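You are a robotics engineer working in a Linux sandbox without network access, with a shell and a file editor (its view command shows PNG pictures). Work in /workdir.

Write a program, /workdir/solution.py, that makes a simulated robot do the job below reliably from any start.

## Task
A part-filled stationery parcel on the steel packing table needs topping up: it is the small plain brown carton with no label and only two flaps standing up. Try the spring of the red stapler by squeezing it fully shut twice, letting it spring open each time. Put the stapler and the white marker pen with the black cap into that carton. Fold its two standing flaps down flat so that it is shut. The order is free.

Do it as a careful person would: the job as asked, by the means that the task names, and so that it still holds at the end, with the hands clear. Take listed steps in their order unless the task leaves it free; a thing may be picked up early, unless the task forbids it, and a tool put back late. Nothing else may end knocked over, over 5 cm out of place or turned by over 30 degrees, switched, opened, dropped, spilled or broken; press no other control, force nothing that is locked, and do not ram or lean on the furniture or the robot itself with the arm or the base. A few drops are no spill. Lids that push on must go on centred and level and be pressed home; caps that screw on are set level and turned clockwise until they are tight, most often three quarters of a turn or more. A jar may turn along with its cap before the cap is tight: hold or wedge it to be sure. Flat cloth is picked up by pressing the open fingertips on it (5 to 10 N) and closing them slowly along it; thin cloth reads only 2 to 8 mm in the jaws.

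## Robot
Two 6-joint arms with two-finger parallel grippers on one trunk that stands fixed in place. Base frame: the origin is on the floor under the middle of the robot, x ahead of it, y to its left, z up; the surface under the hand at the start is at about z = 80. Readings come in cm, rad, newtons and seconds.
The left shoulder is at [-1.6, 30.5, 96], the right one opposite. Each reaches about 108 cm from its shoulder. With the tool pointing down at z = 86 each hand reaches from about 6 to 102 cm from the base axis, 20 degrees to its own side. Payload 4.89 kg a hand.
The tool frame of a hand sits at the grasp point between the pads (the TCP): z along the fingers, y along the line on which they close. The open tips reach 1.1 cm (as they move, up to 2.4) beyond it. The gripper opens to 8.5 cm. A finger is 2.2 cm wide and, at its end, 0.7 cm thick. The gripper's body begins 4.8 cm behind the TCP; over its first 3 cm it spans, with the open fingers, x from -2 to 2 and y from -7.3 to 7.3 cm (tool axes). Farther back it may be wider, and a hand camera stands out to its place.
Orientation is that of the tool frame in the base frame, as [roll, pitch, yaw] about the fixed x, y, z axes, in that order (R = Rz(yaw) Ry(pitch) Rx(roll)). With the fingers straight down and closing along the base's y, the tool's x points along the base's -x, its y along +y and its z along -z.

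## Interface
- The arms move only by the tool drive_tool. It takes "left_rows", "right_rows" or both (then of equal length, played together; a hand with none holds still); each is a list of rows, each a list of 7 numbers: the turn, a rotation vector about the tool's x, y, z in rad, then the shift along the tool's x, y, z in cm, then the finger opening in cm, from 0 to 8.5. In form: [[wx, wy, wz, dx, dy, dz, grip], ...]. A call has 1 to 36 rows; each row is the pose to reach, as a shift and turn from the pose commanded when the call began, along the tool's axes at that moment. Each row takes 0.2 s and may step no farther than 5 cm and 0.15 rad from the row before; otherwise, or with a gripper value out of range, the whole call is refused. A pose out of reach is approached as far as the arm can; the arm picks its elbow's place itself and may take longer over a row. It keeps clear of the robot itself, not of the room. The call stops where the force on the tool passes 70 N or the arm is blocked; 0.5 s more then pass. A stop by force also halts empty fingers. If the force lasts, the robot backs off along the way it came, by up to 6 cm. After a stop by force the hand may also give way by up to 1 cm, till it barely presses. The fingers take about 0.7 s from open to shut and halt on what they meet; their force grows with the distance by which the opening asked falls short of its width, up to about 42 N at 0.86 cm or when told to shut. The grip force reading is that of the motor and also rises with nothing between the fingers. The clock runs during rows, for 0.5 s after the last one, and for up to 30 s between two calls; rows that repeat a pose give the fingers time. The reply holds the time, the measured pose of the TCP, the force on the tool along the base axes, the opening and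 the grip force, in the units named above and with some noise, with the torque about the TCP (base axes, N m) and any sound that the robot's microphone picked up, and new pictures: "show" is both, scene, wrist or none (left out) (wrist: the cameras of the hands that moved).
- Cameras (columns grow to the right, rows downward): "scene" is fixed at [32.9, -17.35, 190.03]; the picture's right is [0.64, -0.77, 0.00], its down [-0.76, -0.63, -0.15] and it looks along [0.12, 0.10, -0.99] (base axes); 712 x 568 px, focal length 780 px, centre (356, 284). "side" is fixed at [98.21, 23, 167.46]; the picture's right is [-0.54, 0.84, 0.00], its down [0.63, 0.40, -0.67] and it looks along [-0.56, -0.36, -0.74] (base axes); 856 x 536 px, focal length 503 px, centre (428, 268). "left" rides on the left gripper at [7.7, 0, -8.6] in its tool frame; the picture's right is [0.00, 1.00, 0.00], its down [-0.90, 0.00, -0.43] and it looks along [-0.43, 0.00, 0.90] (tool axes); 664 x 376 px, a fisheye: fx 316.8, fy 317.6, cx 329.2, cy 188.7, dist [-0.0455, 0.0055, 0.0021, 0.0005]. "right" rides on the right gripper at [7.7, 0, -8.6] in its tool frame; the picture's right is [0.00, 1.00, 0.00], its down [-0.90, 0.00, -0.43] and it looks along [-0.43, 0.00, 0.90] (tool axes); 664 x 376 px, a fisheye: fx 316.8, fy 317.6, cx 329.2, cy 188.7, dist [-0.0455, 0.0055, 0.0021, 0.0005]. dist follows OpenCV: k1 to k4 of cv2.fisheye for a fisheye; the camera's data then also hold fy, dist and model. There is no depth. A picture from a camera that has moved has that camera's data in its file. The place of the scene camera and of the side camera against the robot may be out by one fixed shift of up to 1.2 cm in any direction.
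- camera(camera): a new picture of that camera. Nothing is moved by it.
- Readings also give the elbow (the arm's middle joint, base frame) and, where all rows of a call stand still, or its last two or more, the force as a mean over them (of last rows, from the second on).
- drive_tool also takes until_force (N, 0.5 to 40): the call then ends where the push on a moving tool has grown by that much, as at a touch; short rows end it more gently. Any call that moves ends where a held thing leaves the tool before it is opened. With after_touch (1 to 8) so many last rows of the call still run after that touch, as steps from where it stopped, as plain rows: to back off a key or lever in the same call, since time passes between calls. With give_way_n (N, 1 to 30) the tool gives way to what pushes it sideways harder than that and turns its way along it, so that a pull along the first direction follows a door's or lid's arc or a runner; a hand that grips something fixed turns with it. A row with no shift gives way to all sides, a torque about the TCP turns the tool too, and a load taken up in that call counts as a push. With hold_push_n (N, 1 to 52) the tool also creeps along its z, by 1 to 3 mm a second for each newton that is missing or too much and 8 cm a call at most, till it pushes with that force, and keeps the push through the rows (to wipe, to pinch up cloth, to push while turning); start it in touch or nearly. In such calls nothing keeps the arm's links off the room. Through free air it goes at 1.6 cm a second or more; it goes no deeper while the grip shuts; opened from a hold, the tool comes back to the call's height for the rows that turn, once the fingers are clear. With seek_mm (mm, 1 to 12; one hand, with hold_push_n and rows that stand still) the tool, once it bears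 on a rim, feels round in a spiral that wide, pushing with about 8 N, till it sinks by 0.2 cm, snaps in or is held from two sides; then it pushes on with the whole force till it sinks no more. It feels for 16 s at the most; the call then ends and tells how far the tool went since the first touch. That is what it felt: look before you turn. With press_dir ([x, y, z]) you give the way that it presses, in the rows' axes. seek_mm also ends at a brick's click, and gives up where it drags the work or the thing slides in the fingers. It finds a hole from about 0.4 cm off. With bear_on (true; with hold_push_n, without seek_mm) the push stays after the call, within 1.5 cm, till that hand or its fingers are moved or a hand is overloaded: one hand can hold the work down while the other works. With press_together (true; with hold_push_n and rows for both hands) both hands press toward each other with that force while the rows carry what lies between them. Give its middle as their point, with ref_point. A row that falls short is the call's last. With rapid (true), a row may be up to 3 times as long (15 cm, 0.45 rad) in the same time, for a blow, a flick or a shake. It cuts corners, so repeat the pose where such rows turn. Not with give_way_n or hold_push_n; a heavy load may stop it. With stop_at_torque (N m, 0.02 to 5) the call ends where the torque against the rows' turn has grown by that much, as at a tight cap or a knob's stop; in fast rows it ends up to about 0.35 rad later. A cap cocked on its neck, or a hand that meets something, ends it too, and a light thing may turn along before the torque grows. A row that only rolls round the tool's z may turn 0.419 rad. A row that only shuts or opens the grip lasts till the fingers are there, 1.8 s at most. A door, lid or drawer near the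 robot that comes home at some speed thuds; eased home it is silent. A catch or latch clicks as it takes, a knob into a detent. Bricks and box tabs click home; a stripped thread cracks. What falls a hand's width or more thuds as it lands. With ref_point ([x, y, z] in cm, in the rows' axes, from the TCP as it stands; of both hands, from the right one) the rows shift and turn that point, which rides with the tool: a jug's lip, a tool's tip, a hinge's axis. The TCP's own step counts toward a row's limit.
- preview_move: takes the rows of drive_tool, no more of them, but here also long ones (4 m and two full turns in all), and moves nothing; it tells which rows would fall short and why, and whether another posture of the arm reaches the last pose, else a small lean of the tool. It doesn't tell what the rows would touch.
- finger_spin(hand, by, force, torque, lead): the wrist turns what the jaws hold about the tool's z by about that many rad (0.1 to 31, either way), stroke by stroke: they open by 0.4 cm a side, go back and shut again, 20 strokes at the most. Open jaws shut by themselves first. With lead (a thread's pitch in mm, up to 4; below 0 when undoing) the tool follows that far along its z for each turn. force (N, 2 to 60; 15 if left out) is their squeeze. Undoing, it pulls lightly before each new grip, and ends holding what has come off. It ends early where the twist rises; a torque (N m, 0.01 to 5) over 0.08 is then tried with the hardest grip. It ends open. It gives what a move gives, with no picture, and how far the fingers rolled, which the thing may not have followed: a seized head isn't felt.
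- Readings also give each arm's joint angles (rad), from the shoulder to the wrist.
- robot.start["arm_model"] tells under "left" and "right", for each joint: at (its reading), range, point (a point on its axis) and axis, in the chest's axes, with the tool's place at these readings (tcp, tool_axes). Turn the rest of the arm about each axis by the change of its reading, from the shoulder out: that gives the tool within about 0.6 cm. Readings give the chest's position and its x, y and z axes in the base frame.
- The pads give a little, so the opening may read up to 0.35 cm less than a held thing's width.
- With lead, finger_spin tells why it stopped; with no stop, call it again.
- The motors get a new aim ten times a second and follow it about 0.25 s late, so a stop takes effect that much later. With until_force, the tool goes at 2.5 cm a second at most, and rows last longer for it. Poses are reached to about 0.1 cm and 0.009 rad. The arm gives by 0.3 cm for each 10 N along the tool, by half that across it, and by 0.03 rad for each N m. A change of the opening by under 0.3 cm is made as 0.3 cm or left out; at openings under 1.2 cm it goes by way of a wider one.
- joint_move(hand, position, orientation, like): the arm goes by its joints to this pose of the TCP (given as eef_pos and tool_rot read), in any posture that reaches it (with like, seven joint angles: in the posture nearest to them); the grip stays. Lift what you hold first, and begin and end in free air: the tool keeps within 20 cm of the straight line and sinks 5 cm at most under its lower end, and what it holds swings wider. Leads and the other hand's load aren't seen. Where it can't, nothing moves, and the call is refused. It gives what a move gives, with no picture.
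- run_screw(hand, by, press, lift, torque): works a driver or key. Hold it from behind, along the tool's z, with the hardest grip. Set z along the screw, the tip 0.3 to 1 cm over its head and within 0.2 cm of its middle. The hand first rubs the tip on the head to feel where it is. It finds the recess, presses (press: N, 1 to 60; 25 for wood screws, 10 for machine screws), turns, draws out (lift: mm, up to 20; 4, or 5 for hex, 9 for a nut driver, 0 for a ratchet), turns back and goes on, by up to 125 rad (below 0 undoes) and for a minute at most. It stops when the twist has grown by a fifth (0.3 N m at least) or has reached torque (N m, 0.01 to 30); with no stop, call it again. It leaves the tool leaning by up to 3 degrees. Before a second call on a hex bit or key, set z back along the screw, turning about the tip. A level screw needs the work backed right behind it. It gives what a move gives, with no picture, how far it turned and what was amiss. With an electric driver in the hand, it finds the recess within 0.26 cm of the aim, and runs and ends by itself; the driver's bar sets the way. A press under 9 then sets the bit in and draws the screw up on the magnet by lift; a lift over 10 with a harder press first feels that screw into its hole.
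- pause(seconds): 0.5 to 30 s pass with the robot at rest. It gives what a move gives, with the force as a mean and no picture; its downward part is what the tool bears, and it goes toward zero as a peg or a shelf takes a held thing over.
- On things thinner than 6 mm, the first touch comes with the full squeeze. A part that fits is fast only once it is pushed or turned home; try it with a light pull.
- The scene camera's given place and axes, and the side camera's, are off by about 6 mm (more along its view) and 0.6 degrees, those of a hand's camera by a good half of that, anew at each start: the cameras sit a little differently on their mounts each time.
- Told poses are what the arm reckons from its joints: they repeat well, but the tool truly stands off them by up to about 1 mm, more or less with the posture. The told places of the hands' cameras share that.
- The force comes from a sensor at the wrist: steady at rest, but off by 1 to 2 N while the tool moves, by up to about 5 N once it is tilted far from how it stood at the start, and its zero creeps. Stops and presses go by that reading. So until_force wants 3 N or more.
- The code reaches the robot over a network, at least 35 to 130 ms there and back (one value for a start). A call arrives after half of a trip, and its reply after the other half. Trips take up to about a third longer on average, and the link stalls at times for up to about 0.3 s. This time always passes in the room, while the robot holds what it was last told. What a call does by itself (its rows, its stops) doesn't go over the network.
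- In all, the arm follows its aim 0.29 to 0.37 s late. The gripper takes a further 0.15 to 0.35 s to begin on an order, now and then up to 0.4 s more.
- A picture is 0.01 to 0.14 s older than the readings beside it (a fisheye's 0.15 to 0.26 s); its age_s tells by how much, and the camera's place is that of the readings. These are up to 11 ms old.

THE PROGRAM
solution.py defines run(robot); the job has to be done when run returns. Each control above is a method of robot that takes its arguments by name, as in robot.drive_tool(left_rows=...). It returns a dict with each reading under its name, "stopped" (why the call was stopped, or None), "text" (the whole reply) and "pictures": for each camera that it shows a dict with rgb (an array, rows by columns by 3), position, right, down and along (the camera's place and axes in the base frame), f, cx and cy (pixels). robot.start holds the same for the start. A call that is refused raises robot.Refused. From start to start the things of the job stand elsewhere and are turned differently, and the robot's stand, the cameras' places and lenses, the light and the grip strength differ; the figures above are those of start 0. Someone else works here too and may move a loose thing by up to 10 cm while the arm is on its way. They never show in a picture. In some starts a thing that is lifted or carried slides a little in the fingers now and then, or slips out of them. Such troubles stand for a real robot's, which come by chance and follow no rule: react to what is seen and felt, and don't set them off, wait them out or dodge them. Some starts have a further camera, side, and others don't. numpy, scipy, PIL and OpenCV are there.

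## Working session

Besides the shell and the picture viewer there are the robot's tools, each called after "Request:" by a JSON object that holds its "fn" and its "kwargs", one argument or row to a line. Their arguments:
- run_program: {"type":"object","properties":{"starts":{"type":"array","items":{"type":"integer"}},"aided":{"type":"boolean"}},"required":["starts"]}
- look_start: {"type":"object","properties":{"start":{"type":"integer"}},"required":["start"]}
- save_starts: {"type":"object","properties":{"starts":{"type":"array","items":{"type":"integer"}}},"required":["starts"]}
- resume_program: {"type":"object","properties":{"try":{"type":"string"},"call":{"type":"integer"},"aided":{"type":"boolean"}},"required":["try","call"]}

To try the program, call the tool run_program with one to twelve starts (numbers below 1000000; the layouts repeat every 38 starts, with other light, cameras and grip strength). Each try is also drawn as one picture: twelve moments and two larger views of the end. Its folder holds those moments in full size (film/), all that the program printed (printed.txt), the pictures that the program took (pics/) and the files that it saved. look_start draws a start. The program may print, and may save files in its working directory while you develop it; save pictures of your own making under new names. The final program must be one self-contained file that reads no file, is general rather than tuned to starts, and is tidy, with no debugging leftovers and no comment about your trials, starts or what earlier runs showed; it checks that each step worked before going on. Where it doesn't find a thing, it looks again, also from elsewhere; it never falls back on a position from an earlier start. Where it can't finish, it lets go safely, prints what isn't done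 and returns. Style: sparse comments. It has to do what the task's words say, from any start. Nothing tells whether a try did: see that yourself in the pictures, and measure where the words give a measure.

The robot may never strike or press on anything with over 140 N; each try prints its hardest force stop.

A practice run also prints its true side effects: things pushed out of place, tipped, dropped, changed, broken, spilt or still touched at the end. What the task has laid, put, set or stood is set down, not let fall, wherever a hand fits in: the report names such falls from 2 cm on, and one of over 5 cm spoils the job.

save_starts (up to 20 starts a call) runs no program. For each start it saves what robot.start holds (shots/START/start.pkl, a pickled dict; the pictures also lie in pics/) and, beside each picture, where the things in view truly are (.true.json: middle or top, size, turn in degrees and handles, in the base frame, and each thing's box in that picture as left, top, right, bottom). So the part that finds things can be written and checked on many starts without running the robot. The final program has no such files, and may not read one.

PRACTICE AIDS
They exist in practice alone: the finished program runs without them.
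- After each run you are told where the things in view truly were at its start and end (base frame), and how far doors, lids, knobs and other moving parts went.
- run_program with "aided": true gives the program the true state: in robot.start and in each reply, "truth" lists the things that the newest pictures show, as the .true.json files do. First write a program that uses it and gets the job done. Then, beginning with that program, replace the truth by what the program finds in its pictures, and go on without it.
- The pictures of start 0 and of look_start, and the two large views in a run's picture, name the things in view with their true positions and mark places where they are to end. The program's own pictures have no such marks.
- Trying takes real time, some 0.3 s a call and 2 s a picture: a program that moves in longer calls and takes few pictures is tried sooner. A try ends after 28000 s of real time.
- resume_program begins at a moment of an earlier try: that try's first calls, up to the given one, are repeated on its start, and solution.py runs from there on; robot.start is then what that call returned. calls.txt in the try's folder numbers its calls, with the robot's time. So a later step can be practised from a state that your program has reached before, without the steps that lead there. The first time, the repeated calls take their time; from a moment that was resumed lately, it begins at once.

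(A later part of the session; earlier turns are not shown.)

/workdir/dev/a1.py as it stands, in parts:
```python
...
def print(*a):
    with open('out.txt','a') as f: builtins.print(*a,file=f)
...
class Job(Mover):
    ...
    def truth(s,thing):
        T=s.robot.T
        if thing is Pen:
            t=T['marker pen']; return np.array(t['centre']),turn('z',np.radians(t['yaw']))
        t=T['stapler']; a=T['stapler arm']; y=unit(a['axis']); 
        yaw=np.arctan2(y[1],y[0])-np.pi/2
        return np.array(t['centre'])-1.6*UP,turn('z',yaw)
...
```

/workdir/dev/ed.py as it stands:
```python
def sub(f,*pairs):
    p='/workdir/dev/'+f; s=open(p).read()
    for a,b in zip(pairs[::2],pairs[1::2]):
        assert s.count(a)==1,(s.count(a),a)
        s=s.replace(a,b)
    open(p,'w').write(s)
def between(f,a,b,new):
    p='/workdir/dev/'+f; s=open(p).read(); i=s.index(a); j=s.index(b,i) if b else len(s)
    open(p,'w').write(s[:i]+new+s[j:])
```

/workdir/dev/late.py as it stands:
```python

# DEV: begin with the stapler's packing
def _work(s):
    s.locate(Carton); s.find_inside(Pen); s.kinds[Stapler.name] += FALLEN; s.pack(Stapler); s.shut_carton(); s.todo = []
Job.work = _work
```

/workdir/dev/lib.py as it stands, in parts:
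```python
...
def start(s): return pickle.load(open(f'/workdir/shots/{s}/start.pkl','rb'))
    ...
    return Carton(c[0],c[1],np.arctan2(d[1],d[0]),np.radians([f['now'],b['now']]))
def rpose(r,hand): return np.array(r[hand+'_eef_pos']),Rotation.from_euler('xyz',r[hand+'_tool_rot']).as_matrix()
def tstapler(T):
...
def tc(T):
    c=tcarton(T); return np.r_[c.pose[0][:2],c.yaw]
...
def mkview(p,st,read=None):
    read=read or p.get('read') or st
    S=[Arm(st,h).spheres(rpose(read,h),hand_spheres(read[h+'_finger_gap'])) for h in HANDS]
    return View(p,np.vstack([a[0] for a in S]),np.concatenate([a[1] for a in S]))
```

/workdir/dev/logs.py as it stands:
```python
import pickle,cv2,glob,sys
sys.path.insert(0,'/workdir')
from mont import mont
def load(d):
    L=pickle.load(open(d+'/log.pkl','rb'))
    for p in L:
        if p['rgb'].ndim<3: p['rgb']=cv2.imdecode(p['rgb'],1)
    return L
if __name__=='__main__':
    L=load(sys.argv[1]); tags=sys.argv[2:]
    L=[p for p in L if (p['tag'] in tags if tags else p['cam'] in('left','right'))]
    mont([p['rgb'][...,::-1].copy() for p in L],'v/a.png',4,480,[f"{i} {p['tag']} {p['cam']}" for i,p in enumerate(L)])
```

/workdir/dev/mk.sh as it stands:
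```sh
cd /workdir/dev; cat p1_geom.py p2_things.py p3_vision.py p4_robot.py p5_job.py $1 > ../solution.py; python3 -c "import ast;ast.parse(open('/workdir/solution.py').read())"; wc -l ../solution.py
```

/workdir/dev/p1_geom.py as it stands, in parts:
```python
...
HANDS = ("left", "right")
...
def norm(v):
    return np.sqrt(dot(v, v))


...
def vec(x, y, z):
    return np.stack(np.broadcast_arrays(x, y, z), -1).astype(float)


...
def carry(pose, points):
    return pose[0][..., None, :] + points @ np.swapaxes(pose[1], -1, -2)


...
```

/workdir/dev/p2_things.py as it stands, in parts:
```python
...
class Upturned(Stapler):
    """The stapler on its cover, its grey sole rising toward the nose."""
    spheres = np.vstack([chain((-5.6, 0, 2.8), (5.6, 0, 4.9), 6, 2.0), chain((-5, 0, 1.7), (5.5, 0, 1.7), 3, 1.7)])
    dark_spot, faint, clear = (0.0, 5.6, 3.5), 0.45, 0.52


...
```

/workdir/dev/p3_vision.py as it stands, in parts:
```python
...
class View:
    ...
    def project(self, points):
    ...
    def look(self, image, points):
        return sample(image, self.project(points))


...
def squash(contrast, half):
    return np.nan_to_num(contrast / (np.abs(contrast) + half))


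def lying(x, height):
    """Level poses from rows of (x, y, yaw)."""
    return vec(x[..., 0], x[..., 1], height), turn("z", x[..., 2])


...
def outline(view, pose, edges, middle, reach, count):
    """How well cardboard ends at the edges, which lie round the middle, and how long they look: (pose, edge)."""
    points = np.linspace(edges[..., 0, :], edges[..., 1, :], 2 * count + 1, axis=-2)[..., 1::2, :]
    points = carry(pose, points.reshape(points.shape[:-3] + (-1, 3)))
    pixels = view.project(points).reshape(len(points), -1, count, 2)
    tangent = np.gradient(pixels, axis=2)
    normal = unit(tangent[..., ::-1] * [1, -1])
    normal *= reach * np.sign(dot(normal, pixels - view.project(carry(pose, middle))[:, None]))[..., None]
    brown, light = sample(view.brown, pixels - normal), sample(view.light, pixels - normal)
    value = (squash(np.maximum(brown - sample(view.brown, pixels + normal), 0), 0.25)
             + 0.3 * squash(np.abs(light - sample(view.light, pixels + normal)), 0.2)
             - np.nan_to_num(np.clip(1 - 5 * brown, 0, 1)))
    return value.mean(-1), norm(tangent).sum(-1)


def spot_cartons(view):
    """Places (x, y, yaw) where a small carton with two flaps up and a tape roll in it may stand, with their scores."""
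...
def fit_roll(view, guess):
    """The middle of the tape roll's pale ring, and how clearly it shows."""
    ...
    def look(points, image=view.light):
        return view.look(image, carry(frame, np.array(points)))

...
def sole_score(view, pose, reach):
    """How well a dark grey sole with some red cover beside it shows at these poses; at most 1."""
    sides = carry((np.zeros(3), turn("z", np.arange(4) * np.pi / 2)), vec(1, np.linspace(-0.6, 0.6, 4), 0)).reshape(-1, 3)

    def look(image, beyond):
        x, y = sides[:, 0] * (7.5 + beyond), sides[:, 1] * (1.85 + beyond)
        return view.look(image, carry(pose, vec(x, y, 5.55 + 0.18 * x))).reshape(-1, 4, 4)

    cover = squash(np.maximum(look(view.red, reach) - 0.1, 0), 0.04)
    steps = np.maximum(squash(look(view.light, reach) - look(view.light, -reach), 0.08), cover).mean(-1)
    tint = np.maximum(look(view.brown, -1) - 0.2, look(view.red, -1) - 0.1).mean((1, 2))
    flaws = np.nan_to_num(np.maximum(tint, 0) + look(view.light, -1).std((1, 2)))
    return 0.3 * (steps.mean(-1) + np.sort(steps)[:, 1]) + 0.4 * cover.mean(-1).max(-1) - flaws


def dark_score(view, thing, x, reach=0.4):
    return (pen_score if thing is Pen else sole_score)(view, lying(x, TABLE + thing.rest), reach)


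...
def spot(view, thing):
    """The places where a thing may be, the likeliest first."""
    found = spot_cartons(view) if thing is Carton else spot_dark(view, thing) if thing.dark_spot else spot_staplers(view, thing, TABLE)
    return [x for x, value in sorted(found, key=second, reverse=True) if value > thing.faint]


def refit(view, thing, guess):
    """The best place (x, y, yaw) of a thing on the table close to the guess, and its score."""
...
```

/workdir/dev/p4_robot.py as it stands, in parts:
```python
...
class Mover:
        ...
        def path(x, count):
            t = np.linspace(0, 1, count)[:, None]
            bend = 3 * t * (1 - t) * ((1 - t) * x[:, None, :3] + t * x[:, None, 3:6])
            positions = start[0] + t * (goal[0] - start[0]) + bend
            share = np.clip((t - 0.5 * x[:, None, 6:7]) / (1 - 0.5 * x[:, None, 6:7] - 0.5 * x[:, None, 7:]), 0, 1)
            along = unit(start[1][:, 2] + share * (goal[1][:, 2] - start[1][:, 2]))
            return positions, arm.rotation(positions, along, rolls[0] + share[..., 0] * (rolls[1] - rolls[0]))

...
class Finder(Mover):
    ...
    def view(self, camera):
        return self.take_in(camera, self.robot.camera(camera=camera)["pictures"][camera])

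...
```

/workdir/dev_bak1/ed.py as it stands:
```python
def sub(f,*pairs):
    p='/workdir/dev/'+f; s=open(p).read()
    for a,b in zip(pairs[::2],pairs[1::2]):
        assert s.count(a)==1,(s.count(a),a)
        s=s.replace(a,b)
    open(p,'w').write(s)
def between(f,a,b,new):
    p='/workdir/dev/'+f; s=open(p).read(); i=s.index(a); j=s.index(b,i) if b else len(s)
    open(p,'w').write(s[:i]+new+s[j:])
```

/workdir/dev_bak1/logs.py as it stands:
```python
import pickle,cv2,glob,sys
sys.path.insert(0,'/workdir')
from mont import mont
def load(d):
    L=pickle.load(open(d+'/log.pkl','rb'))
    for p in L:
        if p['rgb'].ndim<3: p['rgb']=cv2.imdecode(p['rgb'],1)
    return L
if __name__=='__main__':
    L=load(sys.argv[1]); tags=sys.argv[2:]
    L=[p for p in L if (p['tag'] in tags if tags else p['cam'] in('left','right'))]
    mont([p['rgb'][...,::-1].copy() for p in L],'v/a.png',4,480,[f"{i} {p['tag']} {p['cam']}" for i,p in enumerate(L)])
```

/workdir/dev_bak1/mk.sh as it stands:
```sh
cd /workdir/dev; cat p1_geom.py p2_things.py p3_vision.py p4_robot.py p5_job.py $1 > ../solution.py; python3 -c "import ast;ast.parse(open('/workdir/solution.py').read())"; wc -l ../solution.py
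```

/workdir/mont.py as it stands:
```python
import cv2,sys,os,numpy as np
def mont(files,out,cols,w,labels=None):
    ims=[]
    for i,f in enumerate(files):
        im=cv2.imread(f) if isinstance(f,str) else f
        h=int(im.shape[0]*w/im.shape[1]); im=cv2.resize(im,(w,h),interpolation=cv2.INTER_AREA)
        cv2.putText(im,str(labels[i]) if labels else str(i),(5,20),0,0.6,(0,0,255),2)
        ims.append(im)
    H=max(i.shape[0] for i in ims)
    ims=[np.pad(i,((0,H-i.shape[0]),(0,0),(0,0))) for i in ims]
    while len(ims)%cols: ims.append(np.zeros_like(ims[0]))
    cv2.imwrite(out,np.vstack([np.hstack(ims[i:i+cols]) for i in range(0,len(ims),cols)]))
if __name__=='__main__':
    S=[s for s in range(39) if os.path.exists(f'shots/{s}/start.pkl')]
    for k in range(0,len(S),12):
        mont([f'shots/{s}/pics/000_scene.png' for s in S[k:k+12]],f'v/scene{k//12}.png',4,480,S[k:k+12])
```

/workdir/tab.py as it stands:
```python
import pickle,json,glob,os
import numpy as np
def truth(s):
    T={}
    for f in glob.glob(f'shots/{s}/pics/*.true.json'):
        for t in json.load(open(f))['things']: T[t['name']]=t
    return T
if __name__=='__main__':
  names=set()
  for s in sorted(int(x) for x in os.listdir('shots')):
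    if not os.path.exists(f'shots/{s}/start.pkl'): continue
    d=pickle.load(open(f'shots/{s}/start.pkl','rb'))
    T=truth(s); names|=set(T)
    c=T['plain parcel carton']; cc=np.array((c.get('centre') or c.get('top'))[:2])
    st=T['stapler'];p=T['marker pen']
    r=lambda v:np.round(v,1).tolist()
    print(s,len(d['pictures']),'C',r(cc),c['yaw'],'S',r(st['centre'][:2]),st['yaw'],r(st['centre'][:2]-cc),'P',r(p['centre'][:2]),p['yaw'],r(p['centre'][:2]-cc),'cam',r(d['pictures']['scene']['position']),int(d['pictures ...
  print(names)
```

View /workdir/v/a.png

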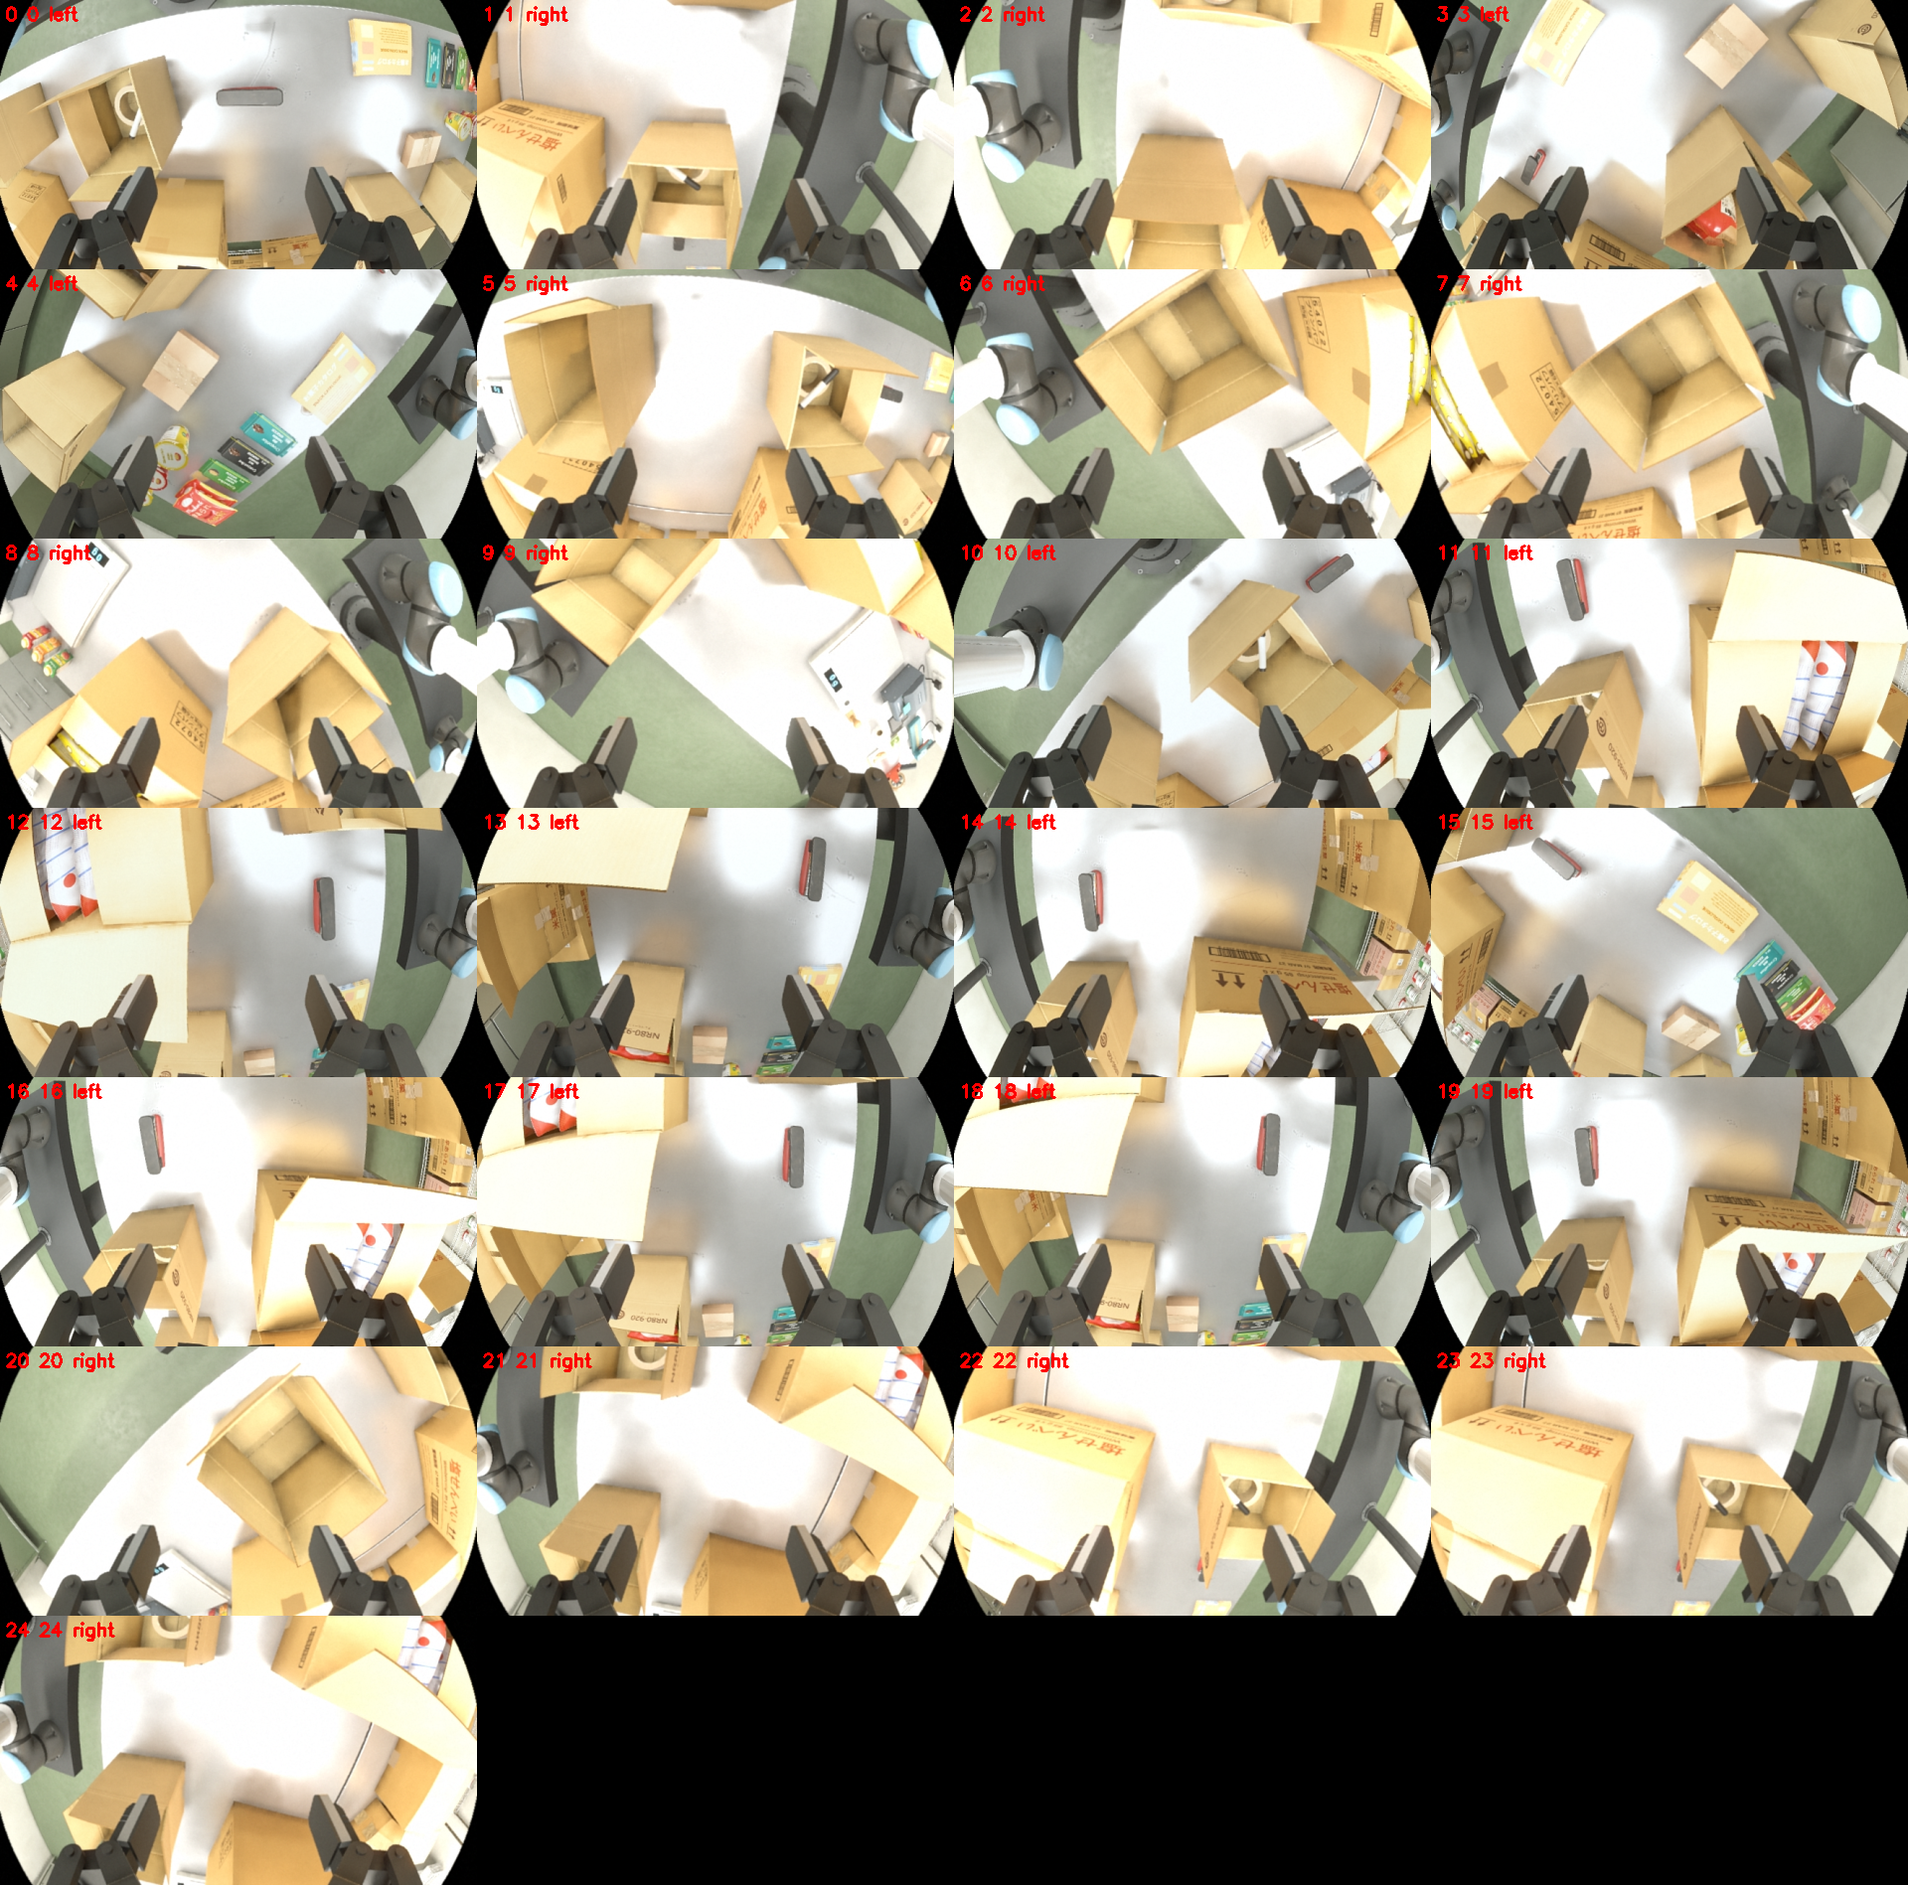

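```bash
cd /workdir; cat > dev/v22.py <<'E'
import sys,glob,time; sys.path.insert(0,'/workdir/dev')
from lib import *
def show(r,ix):
    s=int(r.split('start')[1]); st=start(s%38); A=load('runs/'+r); x=tc(truth(s%38))
    for i in ix:
        v=mkview(A[i],st); f=sorted(spot_cartons(v),key=second,reverse=True)
        print(r,i,A[i]['cam'],v.position.round(),'true',x[:2].round(),'roll %.2f'%fit_roll(v,x[:2])[1],'|',' '.join('%s%.0f,%.0f %.2f(%.2f)'%('*'*(norm(y[:2]-x[:2])<5),y[0],y[1],a,fit_roll(v,y[:2])[1]) for y,a in f))
show('015_start11',[0,5,10,15,20,22]); show('013_start11',[58,59,60]); show('014_start30',[0,1,4,6,7]); show('014_start1',[0,1,4,5,6,7])
E
python3 dev/v22.py
```

```text
Traceback (most recent call last):
  File "/workdir/dev/v22.py", line 8, in <module>
    show('015_start11',[0,5,10,15,20,22]); show('013_start11',[58,59,60]); show('014_start30',[0,1,4,6,7]); show('014_start1',[0,1,4,5,6,7])
    ~~~~^^^^^^^^^^^^^^^^^^^^^^^^^^^^^^^^^
  File "/workdir/dev/v22.py", line 7, in show
    print(r,i,A[i]['cam'],v.position.round(),'true',x[:2].round(),'roll %.2f'%fit_roll(v,x[:2])[1],'|',' '.join('%s%.0f,%.0f %.2f(%.2f)'%('*'*(norm(y[:2]-x[:2])<5),y[0],y[1],a,fit_roll(v,y[:2])[1]) for y,a in f))
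                                                                                                       ~~~~~~~~^^^^^^^^^^^^^^^^^^^^^^^^^^^^^^^^^^^^^^^^^^^^^^^^^^^^^^^^^^^^^^^^^^^^^^^^^^^^^^^^^^^^^^^^^^^^^^^^^^^^
  File "/workdir/dev/v22.py", line 7, in <genexpr>
    print(r,i,A[i]['cam'],v.position.round(),'true',x[:2].round(),'roll %.2f'%fit_roll(v,x[:2])[1],'|',' '.join('%s%.0f,%.0f %.2f(%.2f)'%('*'*(norm(y[:2]-x[:2])<5),y[0],y[1],a,fit_roll(v,y[:2])[1]) for y,a in f))
                                                                                                                                          ~~~^^~~~~~~~~~~~~~~~~~~~~
TypeError: can't multiply sequence by non-int of type 'numpy.bool'
```

```bash
cd /workdir; sed -i "s/'\*'\*(norm/'*'*int(norm/" dev/v22.py; python3 dev/v22.py
```

```text
015_start11 0 left [ 38.  26. 134.] true [51. -0.] roll 0.37 | 48,-23 6.54(0.09) 74,79 6.42(0.13) 49,-6 4.49(0.17) 67,-45 3.33(0.08)
015_start11 5 right [ 37. -26. 133.] true [51. -0.] roll 0.38 | 49,-65 6.51(0.06) 48,-49 6.51(0.07) 72,-63 5.42(0.05) 74,48 2.99(0.03)
015_start11 10 left [ 30.   0. 134.] true [51. -0.] roll 0.20 | 83,14 4.44(0.05) 87,31 3.65(0.03) 72,12 3.07(0.09) 66,28 0.85(0.01)
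015_start11 15 left [ 34.  47. 134.] true [51. -0.] roll 0.01 | 91,20 6.18(0.12) 81,27 3.86(0.07) 67,15 3.12(0.08) 61,31 2.33(0.08)
015_start11 20 right [ 34. -47. 134.] true [51. -0.] roll 0.01 | 79,-10 4.47(0.07) 67,-14 4.31(0.04) 90,-21 4.27(0.06) 62,-25 2.45(0.06)
015_start11 22 right [ 70. -23. 135.] true [51. -0.] roll 0.30 | 56,-34 2.48(0.04) 94,-10 1.52(0.07) 40,-41 1.40(0.05) *51,-0 0.93(0.30)
013_start11 58 left [ 37.  26. 134.] true [51. -0.] roll 0.38 | 73,78 6.67(0.14) 48,-23 6.03(0.09) 48,-6 4.32(0.31) 66,-45 3.10(0.07)
013_start11 59 right [ 37. -26. 134.] true [51. -0.] roll 0.38 | 49,-50 6.66(0.07) 49,-65 6.32(0.05) 72,-63 5.48(0.05) 74,49 3.12(0.02)
013_start11 60 left [ 30.   0. 134.] true [51. -0.] roll 0.21 | 82,16 4.55(0.05) 87,31 3.69(0.03) 72,12 3.11(0.08) 66,28 0.85(0.01)
014_start30 0 scene [ 49.  10. 194.] true [ 53. -18.] roll 0.64 | *52,-18 1.49(0.64) 51,-66 0.53(0.05) 91,18 0.52(0.08) 79,12 0.42(0.09)
014_start30 1 side [ 97.  74. 194.] true [ 53. -18.] roll 0.20 | *52,-19 0.93(0.20) 78,5 0.74(0.21) 72,-8 0.65(0.16) 57,-51 0.56(0.08)
014_start30 4 left [ 70.  36. 135.] true [ 53. -18.] roll 0.08 | 90,44 1.68(0.04) 86,16 0.45(0.10) *54,-18 0.35(0.07) 87,24 0.21(0.04)
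014_start30 6 left [ 49.  17. 133.] true [ 53. -18.] roll 0.00 | 93,31 7.83(0.05) 88,20 4.02(0.07) 72,15 1.78(0.12) 91,50 0.75(0.04)
014_start30 7 left [ 49.  39. 133.] true [ 53. -18.] roll 0.01 | 88,11 6.34(0.14) 90,38 4.78(0.05) 86,22 4.70(0.08) 81,47 2.01(0.03)
014_start1 0 scene [ 74.   8. 187.] true [ 51. -21.] roll 0.62 | *49,-22 1.43(0.62) 38,-26 0.39(0.15) 50,-58 0.11(0.06) 38,44 0.02(0.14)
014_start1 1 side [ 90.  57. 150.] true [ 51. -21.] roll 0.05 | 81,-16 0.62(0.13) 83,8 0.62(0.13) 82,-33 0.47(0.09) *50,-23 0.46(0.03)
014_start1 4 right [ 68. -16. 133.] true [ 51. -21.] roll 0.39 | 31,-27 5.52(0.08) *48,-18 5.25(0.39) 86,-4 4.52(0.09) 41,-30 3.66(0.14)
014_start1 5 right [ 61.   4. 133.] true [ 51. -21.] roll 0.52 | 92,20 4.62(0.07) 84,15 4.50(0.05) 89,3 3.35(0.06) 32,-38 0.74(0.06)
014_start1 6 left [ 50.   9. 133.] true [ 51. -21.] roll 0.00 | 90,7 6.62(0.02) 87,20 4.80(0.05) 78,8 1.97(0.05) 77,-1 1.88(0.07)
014_start1 7 left [ 54.  30. 133.] true [ 51. -21.] roll 0.09 | 92,9 5.39(0.10) 78,15 4.06(0.07) 88,-11 3.84(0.08) 90,32 2.62(0.02)
```

```bash
cd /workdir; python3 - <<'E'
import sys; sys.path.insert(0,'dev')
from ed import *
sub('p3_vision.py',"    return value.mean(-1), norm(tangent).sum(-1)","    return value.mean(-1), (norm(tangent) * np.isfinite(brown)).min(-1) * count" if False else "    return value.mean(-1), np.where(norm(tangent) < view.focal[0], norm(tangent), 0).sum(-1)")
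E
python3 dev/v22.py
```

```text
015_start11 0 left [ 38.  26. 134.] true [51. -0.] roll 0.37 | *50,-1 1.03(0.37) 52,-14 0.47(0.12) 60,-2 0.40(0.15) 81,9 0.35(0.05)
015_start11 5 right [ 37. -26. 133.] true [51. -0.] roll 0.38 | 48,-48 0.89(0.07) *51,-1 0.86(0.38) 50,-67 0.52(0.06) 62,3 0.43(0.17)
015_start11 10 left [ 30.   0. 134.] true [51. -0.] roll 0.20 | *49,-0 0.87(0.20) 66,4 0.47(0.09) 82,11 0.36(0.05) 50,-43 0.15(0.02)
015_start11 15 left [ 34.  47. 134.] true [51. -0.] roll 0.01 | 92,17 0.42(0.12) 78,18 0.39(0.08) 91,24 0.35(0.12) 77,28 0.22(0.03)
015_start11 20 right [ 34. -47. 134.] true [51. -0.] roll 0.01 | 49,-48 0.81(0.08) 71,-65 0.37(0.10) 68,-45 0.36(0.04) 63,-58 0.35(0.07)
015_start11 22 right [ 70. -23. 135.] true [51. -0.] roll 0.30 | *51,0 0.93(0.30) 36,3 0.41(0.15) 89,40 0.11(0.04) 86,-4 0.04(0.10)
013_start11 58 left [ 37.  26. 134.] true [51. -0.] roll 0.38 | *50,-1 1.03(0.38) 51,-14 0.48(0.14) 60,-2 0.40(0.14) 76,10 0.38(0.07)
013_start11 59 right [ 37. -26. 134.] true [51. -0.] roll 0.38 | 48,-48 0.89(0.07) *51,-1 0.85(0.38) 50,-67 0.52(0.05) 62,2 0.42(0.17)
013_start11 60 left [ 30.   0. 134.] true [51. -0.] roll 0.21 | *49,-0 0.89(0.21) 66,4 0.47(0.10) 80,9 0.35(0.08) 86,24 0.15(0.03)
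014_start30 0 scene [ 49.  10. 194.] true [ 53. -18.] roll 0.64 | *52,-18 1.49(0.64) 51,-66 0.53(0.05) 91,18 0.52(0.08) 79,12 0.42(0.09)
014_start30 1 side [ 97.  74. 194.] true [ 53. -18.] roll 0.20 | *52,-19 0.93(0.20) 78,5 0.74(0.21) 72,-8 0.65(0.16) 57,-51 0.56(0.08)
014_start30 4 left [ 70.  36. 135.] true [ 53. -18.] roll 0.08 | 85,16 0.46(0.10) 94,39 0.39(0.06) *54,-18 0.35(0.07) 87,24 0.21(0.04)
014_start30 6 left [ 49.  17. 133.] true [ 53. -18.] roll 0.00 | 82,54 0.26(0.04) 73,7 0.25(0.07) 89,31 0.23(0.05) 88,15 0.19(0.08)
014_start30 7 left [ 49.  39. 133.] true [ 53. -18.] roll 0.01 | 84,12 0.42(0.09) 74,17 0.39(0.08) 96,24 0.37(0.10) *53,-18 0.37(0.01)
014_start1 0 scene [ 74.   8. 187.] true [ 51. -21.] roll 0.62 | *49,-22 1.43(0.62) 38,-26 0.39(0.15) 50,-58 0.11(0.06) 38,44 0.02(0.14)
014_start1 1 side [ 90.  57. 150.] true [ 51. -21.] roll 0.05 | 81,-16 0.62(0.13) 83,8 0.62(0.13) 82,-33 0.47(0.09) *50,-23 0.46(0.03)
014_start1 4 right [ 68. -16. 133.] true [ 51. -21.] roll 0.39 | *51,-21 1.08(0.39) 83,-0 0.48(0.12) 39,-22 0.41(0.14) 85,9 0.29(0.07)
014_start1 5 right [ 61.   4. 133.] true [ 51. -21.] roll 0.52 | *51,-21 1.28(0.52) 86,-5 0.41(0.09) 80,-40 0.32(0.08) 76,3 0.32(0.09)
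014_start1 6 left [ 50.   9. 133.] true [ 51. -21.] roll 0.00 | 87,12 0.40(0.03) 78,8 0.39(0.05) 88,1 0.25(0.03) 96,23 0.17(0.07)
014_start1 7 left [ 54.  30. 133.] true [ 51. -21.] roll 0.09 | *51,-20 0.52(0.09) 78,15 0.45(0.07) 94,11 0.35(0.10) 80,5 0.28(0.03)
```

```bash
cd /workdir; sed -i 's/    s.locate(Carton);/    s.fixed = ["scene"]; s.locate(Carton);/' dev/late.py; sh dev/mk.sh "trace.py late.py"
```

```text
1330 ../solution.py
```

Request:
{"fn": "resume_program", "kwargs": {
  "try": "013_start11",
  "call": 172,
  "aided": true
}}

```text
start 11: the program crashed; ended at 477 s after 2 calls; force stops 0; side effects: stapler was dropped, not set down; stapler was let fall 28 cm into its place; picture: runs/016_start11/film.png
truly, at the start (base frame, cm): stapler arm middle [60.8, 22.1, 84.1], turned to -0.0 degrees (shut 0.0, open 9.0); stapler middle [60.8, 22.0, 81.6], turned 110.0 degrees; plain parcel carton top [50.7, -0.4, 80.6], turned -86.0 degrees; marker pen middle [66.8, 38.5, 80.9], turned -143.0 degrees; plain parcel carton front flap middle [41.2, -1.1, 104.8], turned to 1.7 degrees (shut 90.0, open -10.0); plain parcel carton back flap middle [60.0, 0.3, 104.8], turned to 3.4 degrees (shut 90.0, open -10.0); plain parcel carton right flap middle [51.4, -8.9, 95.6], turned to 168.0 degrees (shut 90.0, open -10.0); plain parcel carton left flap middle [50.0, 8.1, 95.6], turned to 168.0 degrees (shut 90.0, open -10.0); long parcel carton left flap middle [48.2, -38.9, 104.9], turned to 1.4 degrees (shut 90.0, open -10.0); plain parcel carton middle [50.7, -0.4, 90.1], turned -86.0 degrees; brown tape roll middle [50.7, -0.4, 83.1], turned -90.0 degrees; long parcel carton front flap middle [37.8, -48.5, 104.7], turned to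 -10.0 degrees (shut 90.0, open -10.0)
truly, at the end (base frame, cm): stapler arm middle [52.2, 27.9, 81.5], turned to -0.0 degrees (shut 0.0, open 9.0); stapler middle [51.9, 27.7, 84.0], turned -91.0 degrees; plain parcel carton top [50.7, -0.4, 80.6], turned -86.0 degrees; marker pen middle [52.9, 1.6, 86.4], turned 145.0 degrees; plain parcel carton front flap middle [41.2, -1.1, 104.8], turned to 1.7 degrees (shut 90.0, open -10.0); plain parcel carton back flap middle [60.0, 0.3, 104.8], turned to 3.4 degrees (shut 90.0, open -10.0); long parcel carton front flap middle [37.8, -48.5, 104.7], turned to -10.0 degrees (shut 90.0, open -10.0); long parcel carton right flap middle [49.6, -56.4, 104.9], turned to 0.0 degrees (shut 90.0, open -10.0); long parcel carton left flap middle [48.2, -38.9, 104.9], turned to 1.4 degrees (shut 90.0, open -10.0); long parcel carton back flap middle [59.7, -46.7, 104.8], turned to -7.0 degrees (shut 90.0, open -10.0); long parcel carton middle [48.9, -47.6, 90.1], turned -85.0 degrees
truly, parts that move: stapler arm turns from 0 (shut) to 9 (open) degrees: -0 at the start, -0 to -0 on the way, -0 at the end; plain parcel carton front flap turns from 90 (shut) to -10 (open) degrees: 1.7 at the start, 1.7 to 1.7 on the way, 1.7 at the end; plain parcel carton back flap turns from 90 (shut) to -10 (open) degrees: 3.4 at the start, 3.4 to 3.4 on the way, 3.4 at the end; plain parcel carton right flap turns from 90 (shut) to -10 (open) degrees: 168 at the start, 168 to 168 on the way, 168 at the end; plain parcel carton left flap turns from 90 (shut) to -10 (open) degrees: 168 at the start, 168 to 168 on the way, 168 at the end; long parcel carton left flap turns from 90 (shut) to -10 (open) degrees: 1.4 at the start, 1.4 to 1.4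 on the way, 1.4 at the end; long parcel carton front flap turns from 90 (shut) to -10 (open) degrees: -10 at the start, -10 to -10 on the way, -10 at the end; rice cracker case front flap turns from 90 (shut) to -10 (open) degrees: 97.2 at the start, 97.2 to 97.2 on the way, 97.2 at the end
Traceback (most recent call last):
  File "solution.py", line 1321, in run
    try: _run(Rec(robot))
         ~~~~^^^^^^^^^^^^
  File "solution.py", line 1261, in run
    step()
    ~~~~^^
  File "solution.py", line 1329, in _work
    s.fixed = ["scene"]; s.locate(Carton); s.find_inside(Pen); s.kinds[Stapler.name] += FALLEN; s.pack(Stapler); s.shut_carton(); s.todo = []
                         ~~~~~~~~^^^^^^^^
  File "solution.py", line 908, in locate
    if not any(kind in self.places for kind in kinds) and not self.find(thing):
                                                              ~~~~~~~~~^^^^^^^
  File "solution.py", line 1286, in g
    try: r = f(*a, **k)
             ~^^^^^^^^^
  File "solution.py", line 900, in find
    for view in self.viewpoints():
                ~~~~~~~~~~~~~~~^^
  File "solution.py", line 818, in viewpoints
    self.overview = [self.view(camera) for camera in self.fixed]
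                     ~~~~~~~~~^^^^^^^^
  File "solution.py", line 811, in view
    return self.take_in(camera, self.robot.camera(camera=camera)["pictures"][camera])
           ~~~~~~~~~~~~^^^^^^^^^^^^^^^^^^^^^^^^^^^^^^^^^^^^^^^^^^^^^^^^^^^^^^^^^^^^^^
  File "solution.py", line 804, in take_in
    view.position += self.errors[camera] @ view.axes
                     ~~~~~~~~~~~^^^^^^^^
KeyError: 'scene'
```

```bash
cd /workdir; cut -c1-150 runs/016_start11/out.txt | grep -v "^ *pic\|^ *< \|push\|fit_carton" | awk '/refit/{printf "%s ", $NF; next} {print}' | head -60
```

```text
> find carton t=471
```

```bash
cd /workdir; sed -i 's/s.fixed = \["scene"\];/s.fixed = ["scene"]; s.errors["scene"] = np.zeros(3);/' dev/late.py; sh dev/mk.sh "trace.py late.py"
```

```text
1330 ../solution.py
```

Request:
{"fn": "resume_program", "kwargs": {
  "try": "013_start11",
  "call": 172,
  "aided": true
}}

```text
start 11: the program ran to its end; ended at 664 s after 61 calls; force stops 0; side effects: stapler was dropped, not set down; stapler was let fall 28 cm into its place; picture: runs/017_start11/film.png
truly, at the start (base frame, cm): stapler arm middle [60.8, 22.1, 84.1], turned to -0.0 degrees (shut 0.0, open 9.0); stapler middle [60.8, 22.0, 81.6], turned 110.0 degrees; plain parcel carton top [50.7, -0.4, 80.6], turned -86.0 degrees; marker pen middle [66.8, 38.5, 80.9], turned -143.0 degrees; plain parcel carton front flap middle [41.2, -1.1, 104.8], turned to 1.7 degrees (shut 90.0, open -10.0); plain parcel carton back flap middle [60.0, 0.3, 104.8], turned to 3.4 degrees (shut 90.0, open -10.0); plain parcel carton right flap middle [51.4, -8.9, 95.6], turned to 168.0 degrees (shut 90.0, open -10.0); plain parcel carton left flap middle [50.0, 8.1, 95.6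], turned to 168.0 degrees (shut 90.0, open -10.0); long parcel carton left flap middle [48.2, -38.9, 104.9], turned to 1.4 degrees (shut 90.0, open -10.0); plain parcel carton middle [50.7, -0.4, 90.1], turned -86.0 degrees; brown tape roll middle [50.7, -0.4, 83.1], turned -90.0 degrees; long parcel carton front flap middle [37.8, -48.5, 104.7], turned to -10.0 degrees (shut 90.0, open -10.0)
truly, at the end (base frame, cm): stapler arm middle [52.2, 27.9, 81.5], turned to -0.0 degrees (shut 0.0, open 9.0); stapler middle [51.9, 27.7, 84.0], turned -91.0 degrees; plain parcel carton top [50.7, -0.4, 80.6], turned -86.0 degrees; marker pen middle [52.9, 1.6, 86.4], turned 145.0 degrees; plain parcel carton front flap middle [41.2, -1.1, 104.8], turned to 1.7 degrees (shut 90.0, open -10.0); plain parcel carton back flap middle [60.0, 0.3, 104.8], turned to 3.4 degrees (shut 90.0, open -10.0); long parcel carton front flap middle [37.8, -48.5, 104.7], turned to -10.0 degrees (shut 90.0, open -10.0); long parcel carton right flap middle [49.6, -56.4, 104.9], turned to 0.0 degrees (shut 90.0, open -10.0); long parcel carton left flap middle [48.2, -38.9, 104.9], turned to 1.4 degrees (shut 90.0, open -10.0); long parcel carton back flap middle [59.7, -46.7, 104.8], turned to -7.0 degrees (shut 90.0, open -10.0); long parcel carton middle [48.9, -47.6, 90.1], turned -85.0 degrees
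truly, parts that move: stapler arm turns from 0 (shut) to 9 (open) degrees: -0 at the start, -0 to -0 on the way, -0 at the end; plain parcel carton front flap turns from 90 (shut) to -10 (open) degrees: 1.7 at the start, 1.7 to 1.7 on the way, 1.7 at the end; plain parcel carton back flap turns from 90 (shut) to -10 (open) degrees: 3.4 at the start, 3.4 to 3.4 on the way, 3.4 at the end; plain parcel carton right flap turns from 90 (shut) to -10 (open) degrees: 168 at the start, 168 to 168 on the way, 168 at the end; plain parcel carton left flap turns from 90 (shut) to -10 (open) degrees: 168 at the start, 168 to 168 on the way, 168 at the end; long parcel carton left flap turns from 90 (shut) to -10 (open) degrees: 1.4 at the start, 1.4 to 1.4 on the way, 1.4 at the end; long parcel carton front flap turns from 90 (shut) to -10 (open) degrees: -10 at the start, -10 to -10 on the way, -10 at the end; rice cracker case front flap turns from 90 (shut) to -10 (open) degrees: 97.2 at the start, 97.2 to 97.2 on the way, 97.2 at the end
Trouble: the stapler was not found
Not done: squeeze the stapler twice, pack the marker, pack the stapler, fold the flaps shut
```

```bash
cd /workdir; cut -c1-150 runs/017_start11/out.txt | grep -v "^ *pic\|^ *< \|push\|fit_carton" | awk '/refit/{printf "%s ", $NF; next} {print}' | head -60
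```

```text
> find carton t=471
 > confirm carton [49.76 -0.78  0.06] t=477
  merge right () ([50.98  0.06  0.07] [50.57 -0.58  0.08]) = [50.77 -0.26  0.07]
  fit_flaps (([50.98  0.06  0.07]) ([50.57 -0.58  0.07])) -0.27 0.70 = (0.02 0.06)
> find_inside marker t=494
 packed marker = (([52.5   2.01 86.5 ]) 0.62)
 packed marker = (([53.37  1.47 86.5 ]) 0.58)
> pack stapler t=504
 > find stapler t=504
  > confirm stapler [50.84 27.34  1.56] t=504
0.42) 0.49) 0.40) 0.43)   > confirm stapler [50.97 27.35  1.58] t=536
0.48) 0.43) 0.42) 0.40)   > confirm stapler [51.3  27.57 -1.69] t=561
0.50) 0.43) 0.42) 0.39)   > confirm stapler [51.87 30.38 -1.78] t=589
0.47) 0.41) 0.43) 0.58) 0.43) 0.58) 0.47) 0.41)   > confirm stapler [50.88 26.35 -1.72] t=614
0.48) 0.43) 0.43) 0.37)   > confirm stapler [50.8  27.23  1.75] t=634
0.55) 0.42) 0.43) 0.38) > withdraw  t=659
END carton [50.77 -0.26  0.07] [0.09 0.06] {'right': array([ 0.34, -0.16, -0.08])} cpu 47
```

```bash
cd /workdir; cat > dev/v23.py <<'E'
import sys; sys.path.insert(0,'/workdir/dev')
from lib import *
st=start(11); A=load('runs/017_start11'); ims=[];lab=[]
for i,p in enumerate(A):
    if p['cam']!='left': continue
    v=mkview(p,st); px=v.project(vec(51.9,27.7,84.)); h,w=v.light.shape
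    if 20<px[0]<w-20 and 20<px[1]<h-20:
        x,val=refit(v,Upturned,np.array([51.6,27.5,1.56])); im=cv2.resize(p['rgb'][...,::-1].copy(),None,fx=3,fy=3,interpolation=cv2.INTER_CUBIC)
        for a,b in((1,1),(1,-1),(-1,1),(-1,-1)): q=v.project(carry(lying(x,80),vec(a*7.5,b*1.85,5.55+.18*7.5*a)[None]))[0]*3+1; cv2.circle(im,(int(q[0]),int(q[1])),2,(0,255,0),-1)
        ims.append(cv2.getRectSubPix(im,(400,400),(float(px[0]*3),float(px[1]*3)))); lab.append(f"{i} {val:.2f} {x.round(1)}")
mont(ims[:5],'v/a.png',5,280,lab[:5])
E
python3 dev/v23.py
```

```text
(no output)
```

View /workdir/v/a.png

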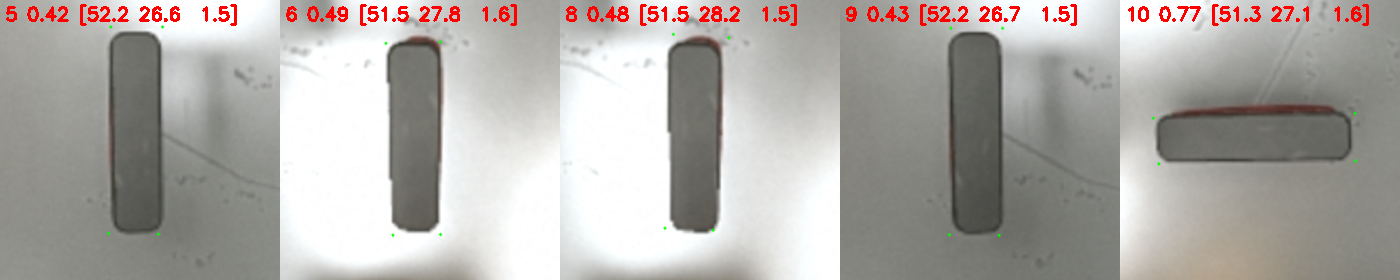

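```bash
cd /workdir; python3 - <<'E'
import sys; sys.path.insert(0,'dev')
from ed import *
between('p3_vision.py','    cover = squash(np.maximum(look','def dark_score','''    contrast = look(view.light, reach) - look(view.light, -reach) + 2 * np.maximum(look(view.red, reach) - 0.05, 0)
    steps = squash(np.nan_to_num(contrast, nan=0.06), 0.06).mean(-1)
    tint = np.maximum(look(view.brown, -1) - 0.2, look(view.red, -1) - 0.1).mean((1, 2))
    return 0.5 * (steps.mean(-1) + steps.min(-1)) - np.nan_to_num(np.maximum(tint, 0) + look(view.light, -1).std((1, 2)))


''')
sub('p3_vision.py','"""How well a dark grey sole with some red cover beside it shows at these poses; at most 1."""','"""How well an even, dark grey sole ends on its four sides at these poses; at most 1."""')
sub('p2_things.py','(0.0, 5.6, 3.5), 0.45, 0.52','(0.0, 5.6, 3.5), 0.55, 0.62')
E
cat > dev/v24.py <<'E'
import sys,glob; sys.path.insert(0,'/workdir/dev')
from lib import *
Upturned.faint=0.5
def pairs(r,lo=0):
    s=int(r.split('start')[1]); st=start(s); A=load(r); o=[]
    for a,b in zip(A[lo:],A[lo+1:]):
        if a['cam']==b['cam'] in HANDS and min(a['position'][2],b['position'][2])>120 and norm(np.subtract(a['read'][a['cam']+'_eef_pos'],b['read'][a['cam']+'_eef_pos']))<11:
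            V=[mkview(p,st) for p in(a,b)]; best=(0,)
            for g in [x for v in V for x in spot(v,Upturned)[:2]]:
                for w in(0,np.pi):
                    rows,vals=zip(*(refit(v,Upturned,g+[0,0,w]) for v in V))
                    if norm(rows[0][:2]-rows[1][:2])<3 and abs(rows[0][2]-rows[1][2])<.15 and np.mean(vals)>best[0]: best=(np.mean(vals),np.mean(rows,0))
            if best[0]>0.45: o.append('%s %.2f %s%s'%(a['tag'],best[0],best[1][:2].round(),'S'*int(norm(best[1][:2]-b['truth']['stapler']['centre'][:2])<9)))
    print(r[5:],o,flush=True)
for r in sys.argv[1:]: pairs(r)
E
(python3 dev/v24.py runs/017_start11 runs/014_start{1,12,14} & python3 dev/v24.py runs/014_start{27,30,37} runs/012_start{4,23} runs/010_start16; wait)
```

```text
014_start27 ['2 0.64 [ 22. -41.]', '4 0.61 [37. 13.]S', '12 0.60 [37. 12.]S', '24 0.57 [ 23. -42.]']
014_start30 ['2 0.58 [51. 24.]S', '4 0.55 [ 41. -36.]', '6 0.58 [21. 44.]', '18 0.54 [71. 65.]', '24 0.58 [ 22. -42.]']
017_start11 ['1 0.54 [ 21. -28.]', '2 0.58 [27.  4.]', '3 0.64 [52. 27.]S', '5 0.82 [52. 27.]S', '8 0.83 [52. 27.]S', '9 0.79 [52. 27.]S', '10 0.82 [51. 28.]S', '11 0.83 [52. 28.]S', '14 0.82 [52. 28.]S', '17 0.83 [52. 27.]S', '20 0.83 [52. 28.]S']
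014_start37 ['2 0.58 [83. 22.]', '4 0.54 [30. 62.]', '6 0.57 [51. 19.]', '18 0.54 [22.  1.]']
014_start1 ['2 0.60 [ 21. -41.]', '4 0.48 [23. 36.]', '6 0.55 [22. 38.]', '13 0.57 [23. 36.]', '25 0.56 [21. 37.]', '31 0.58 [ 22. -40.]']
012_start4 ['2 0.55 [ 21. -41.]', '4 0.54 [ 41. -62.]', '6 0.47 [22. 38.]', '10 0.56 [ 22. -43.]', '14 0.54 [25. 22.]', '20 0.52 [24. 24.]', '24 0.55 [ 22. -43.]', '37 0.57 [ 55. -50.]', '43 0.56 [ 22. -43.]']
014_start12 ['2 0.62 [ 22. -43.]', '4 0.63 [41.  2.]S', '6 0.52 [ 64. -49.]', '18 0.61 [ 22. -38.]']
012_start23 ['2 0.57 [ 23. -40.]', '4 0.54 [47. 10.]S', '6 0.54 [ 23. -10.]', '10 0.57 [ 24. -40.]', '18 0.55 [22.  3.]', '24 0.58 [23. 35.]']
010_start16 ['2 0.55 [ 22. -44.]', '4 0.52 [24. 38.]', '6 0.57 [ 23. -38.]', '12 0.63 [56. -7.]S', '24 0.55 [ 22. -44.]']
014_start14 ['2 0.54 [22. -7.]', '4 0.62 [22. 42.]', '12 0.63 [21. 41.]', '18 0.62 [21. 31.]', '30 0.54 [68. 44.]']
```

```bash
cd /workdir; sed -i 's/(0.0, 5.6, 3.5), 0.55, 0.62/(0.0, 5.6, 3.5), 0.58, 0.7/' dev/p2_things.py; sh dev/mk.sh "trace.py late.py"
```

```text
1329 ../solution.py
```

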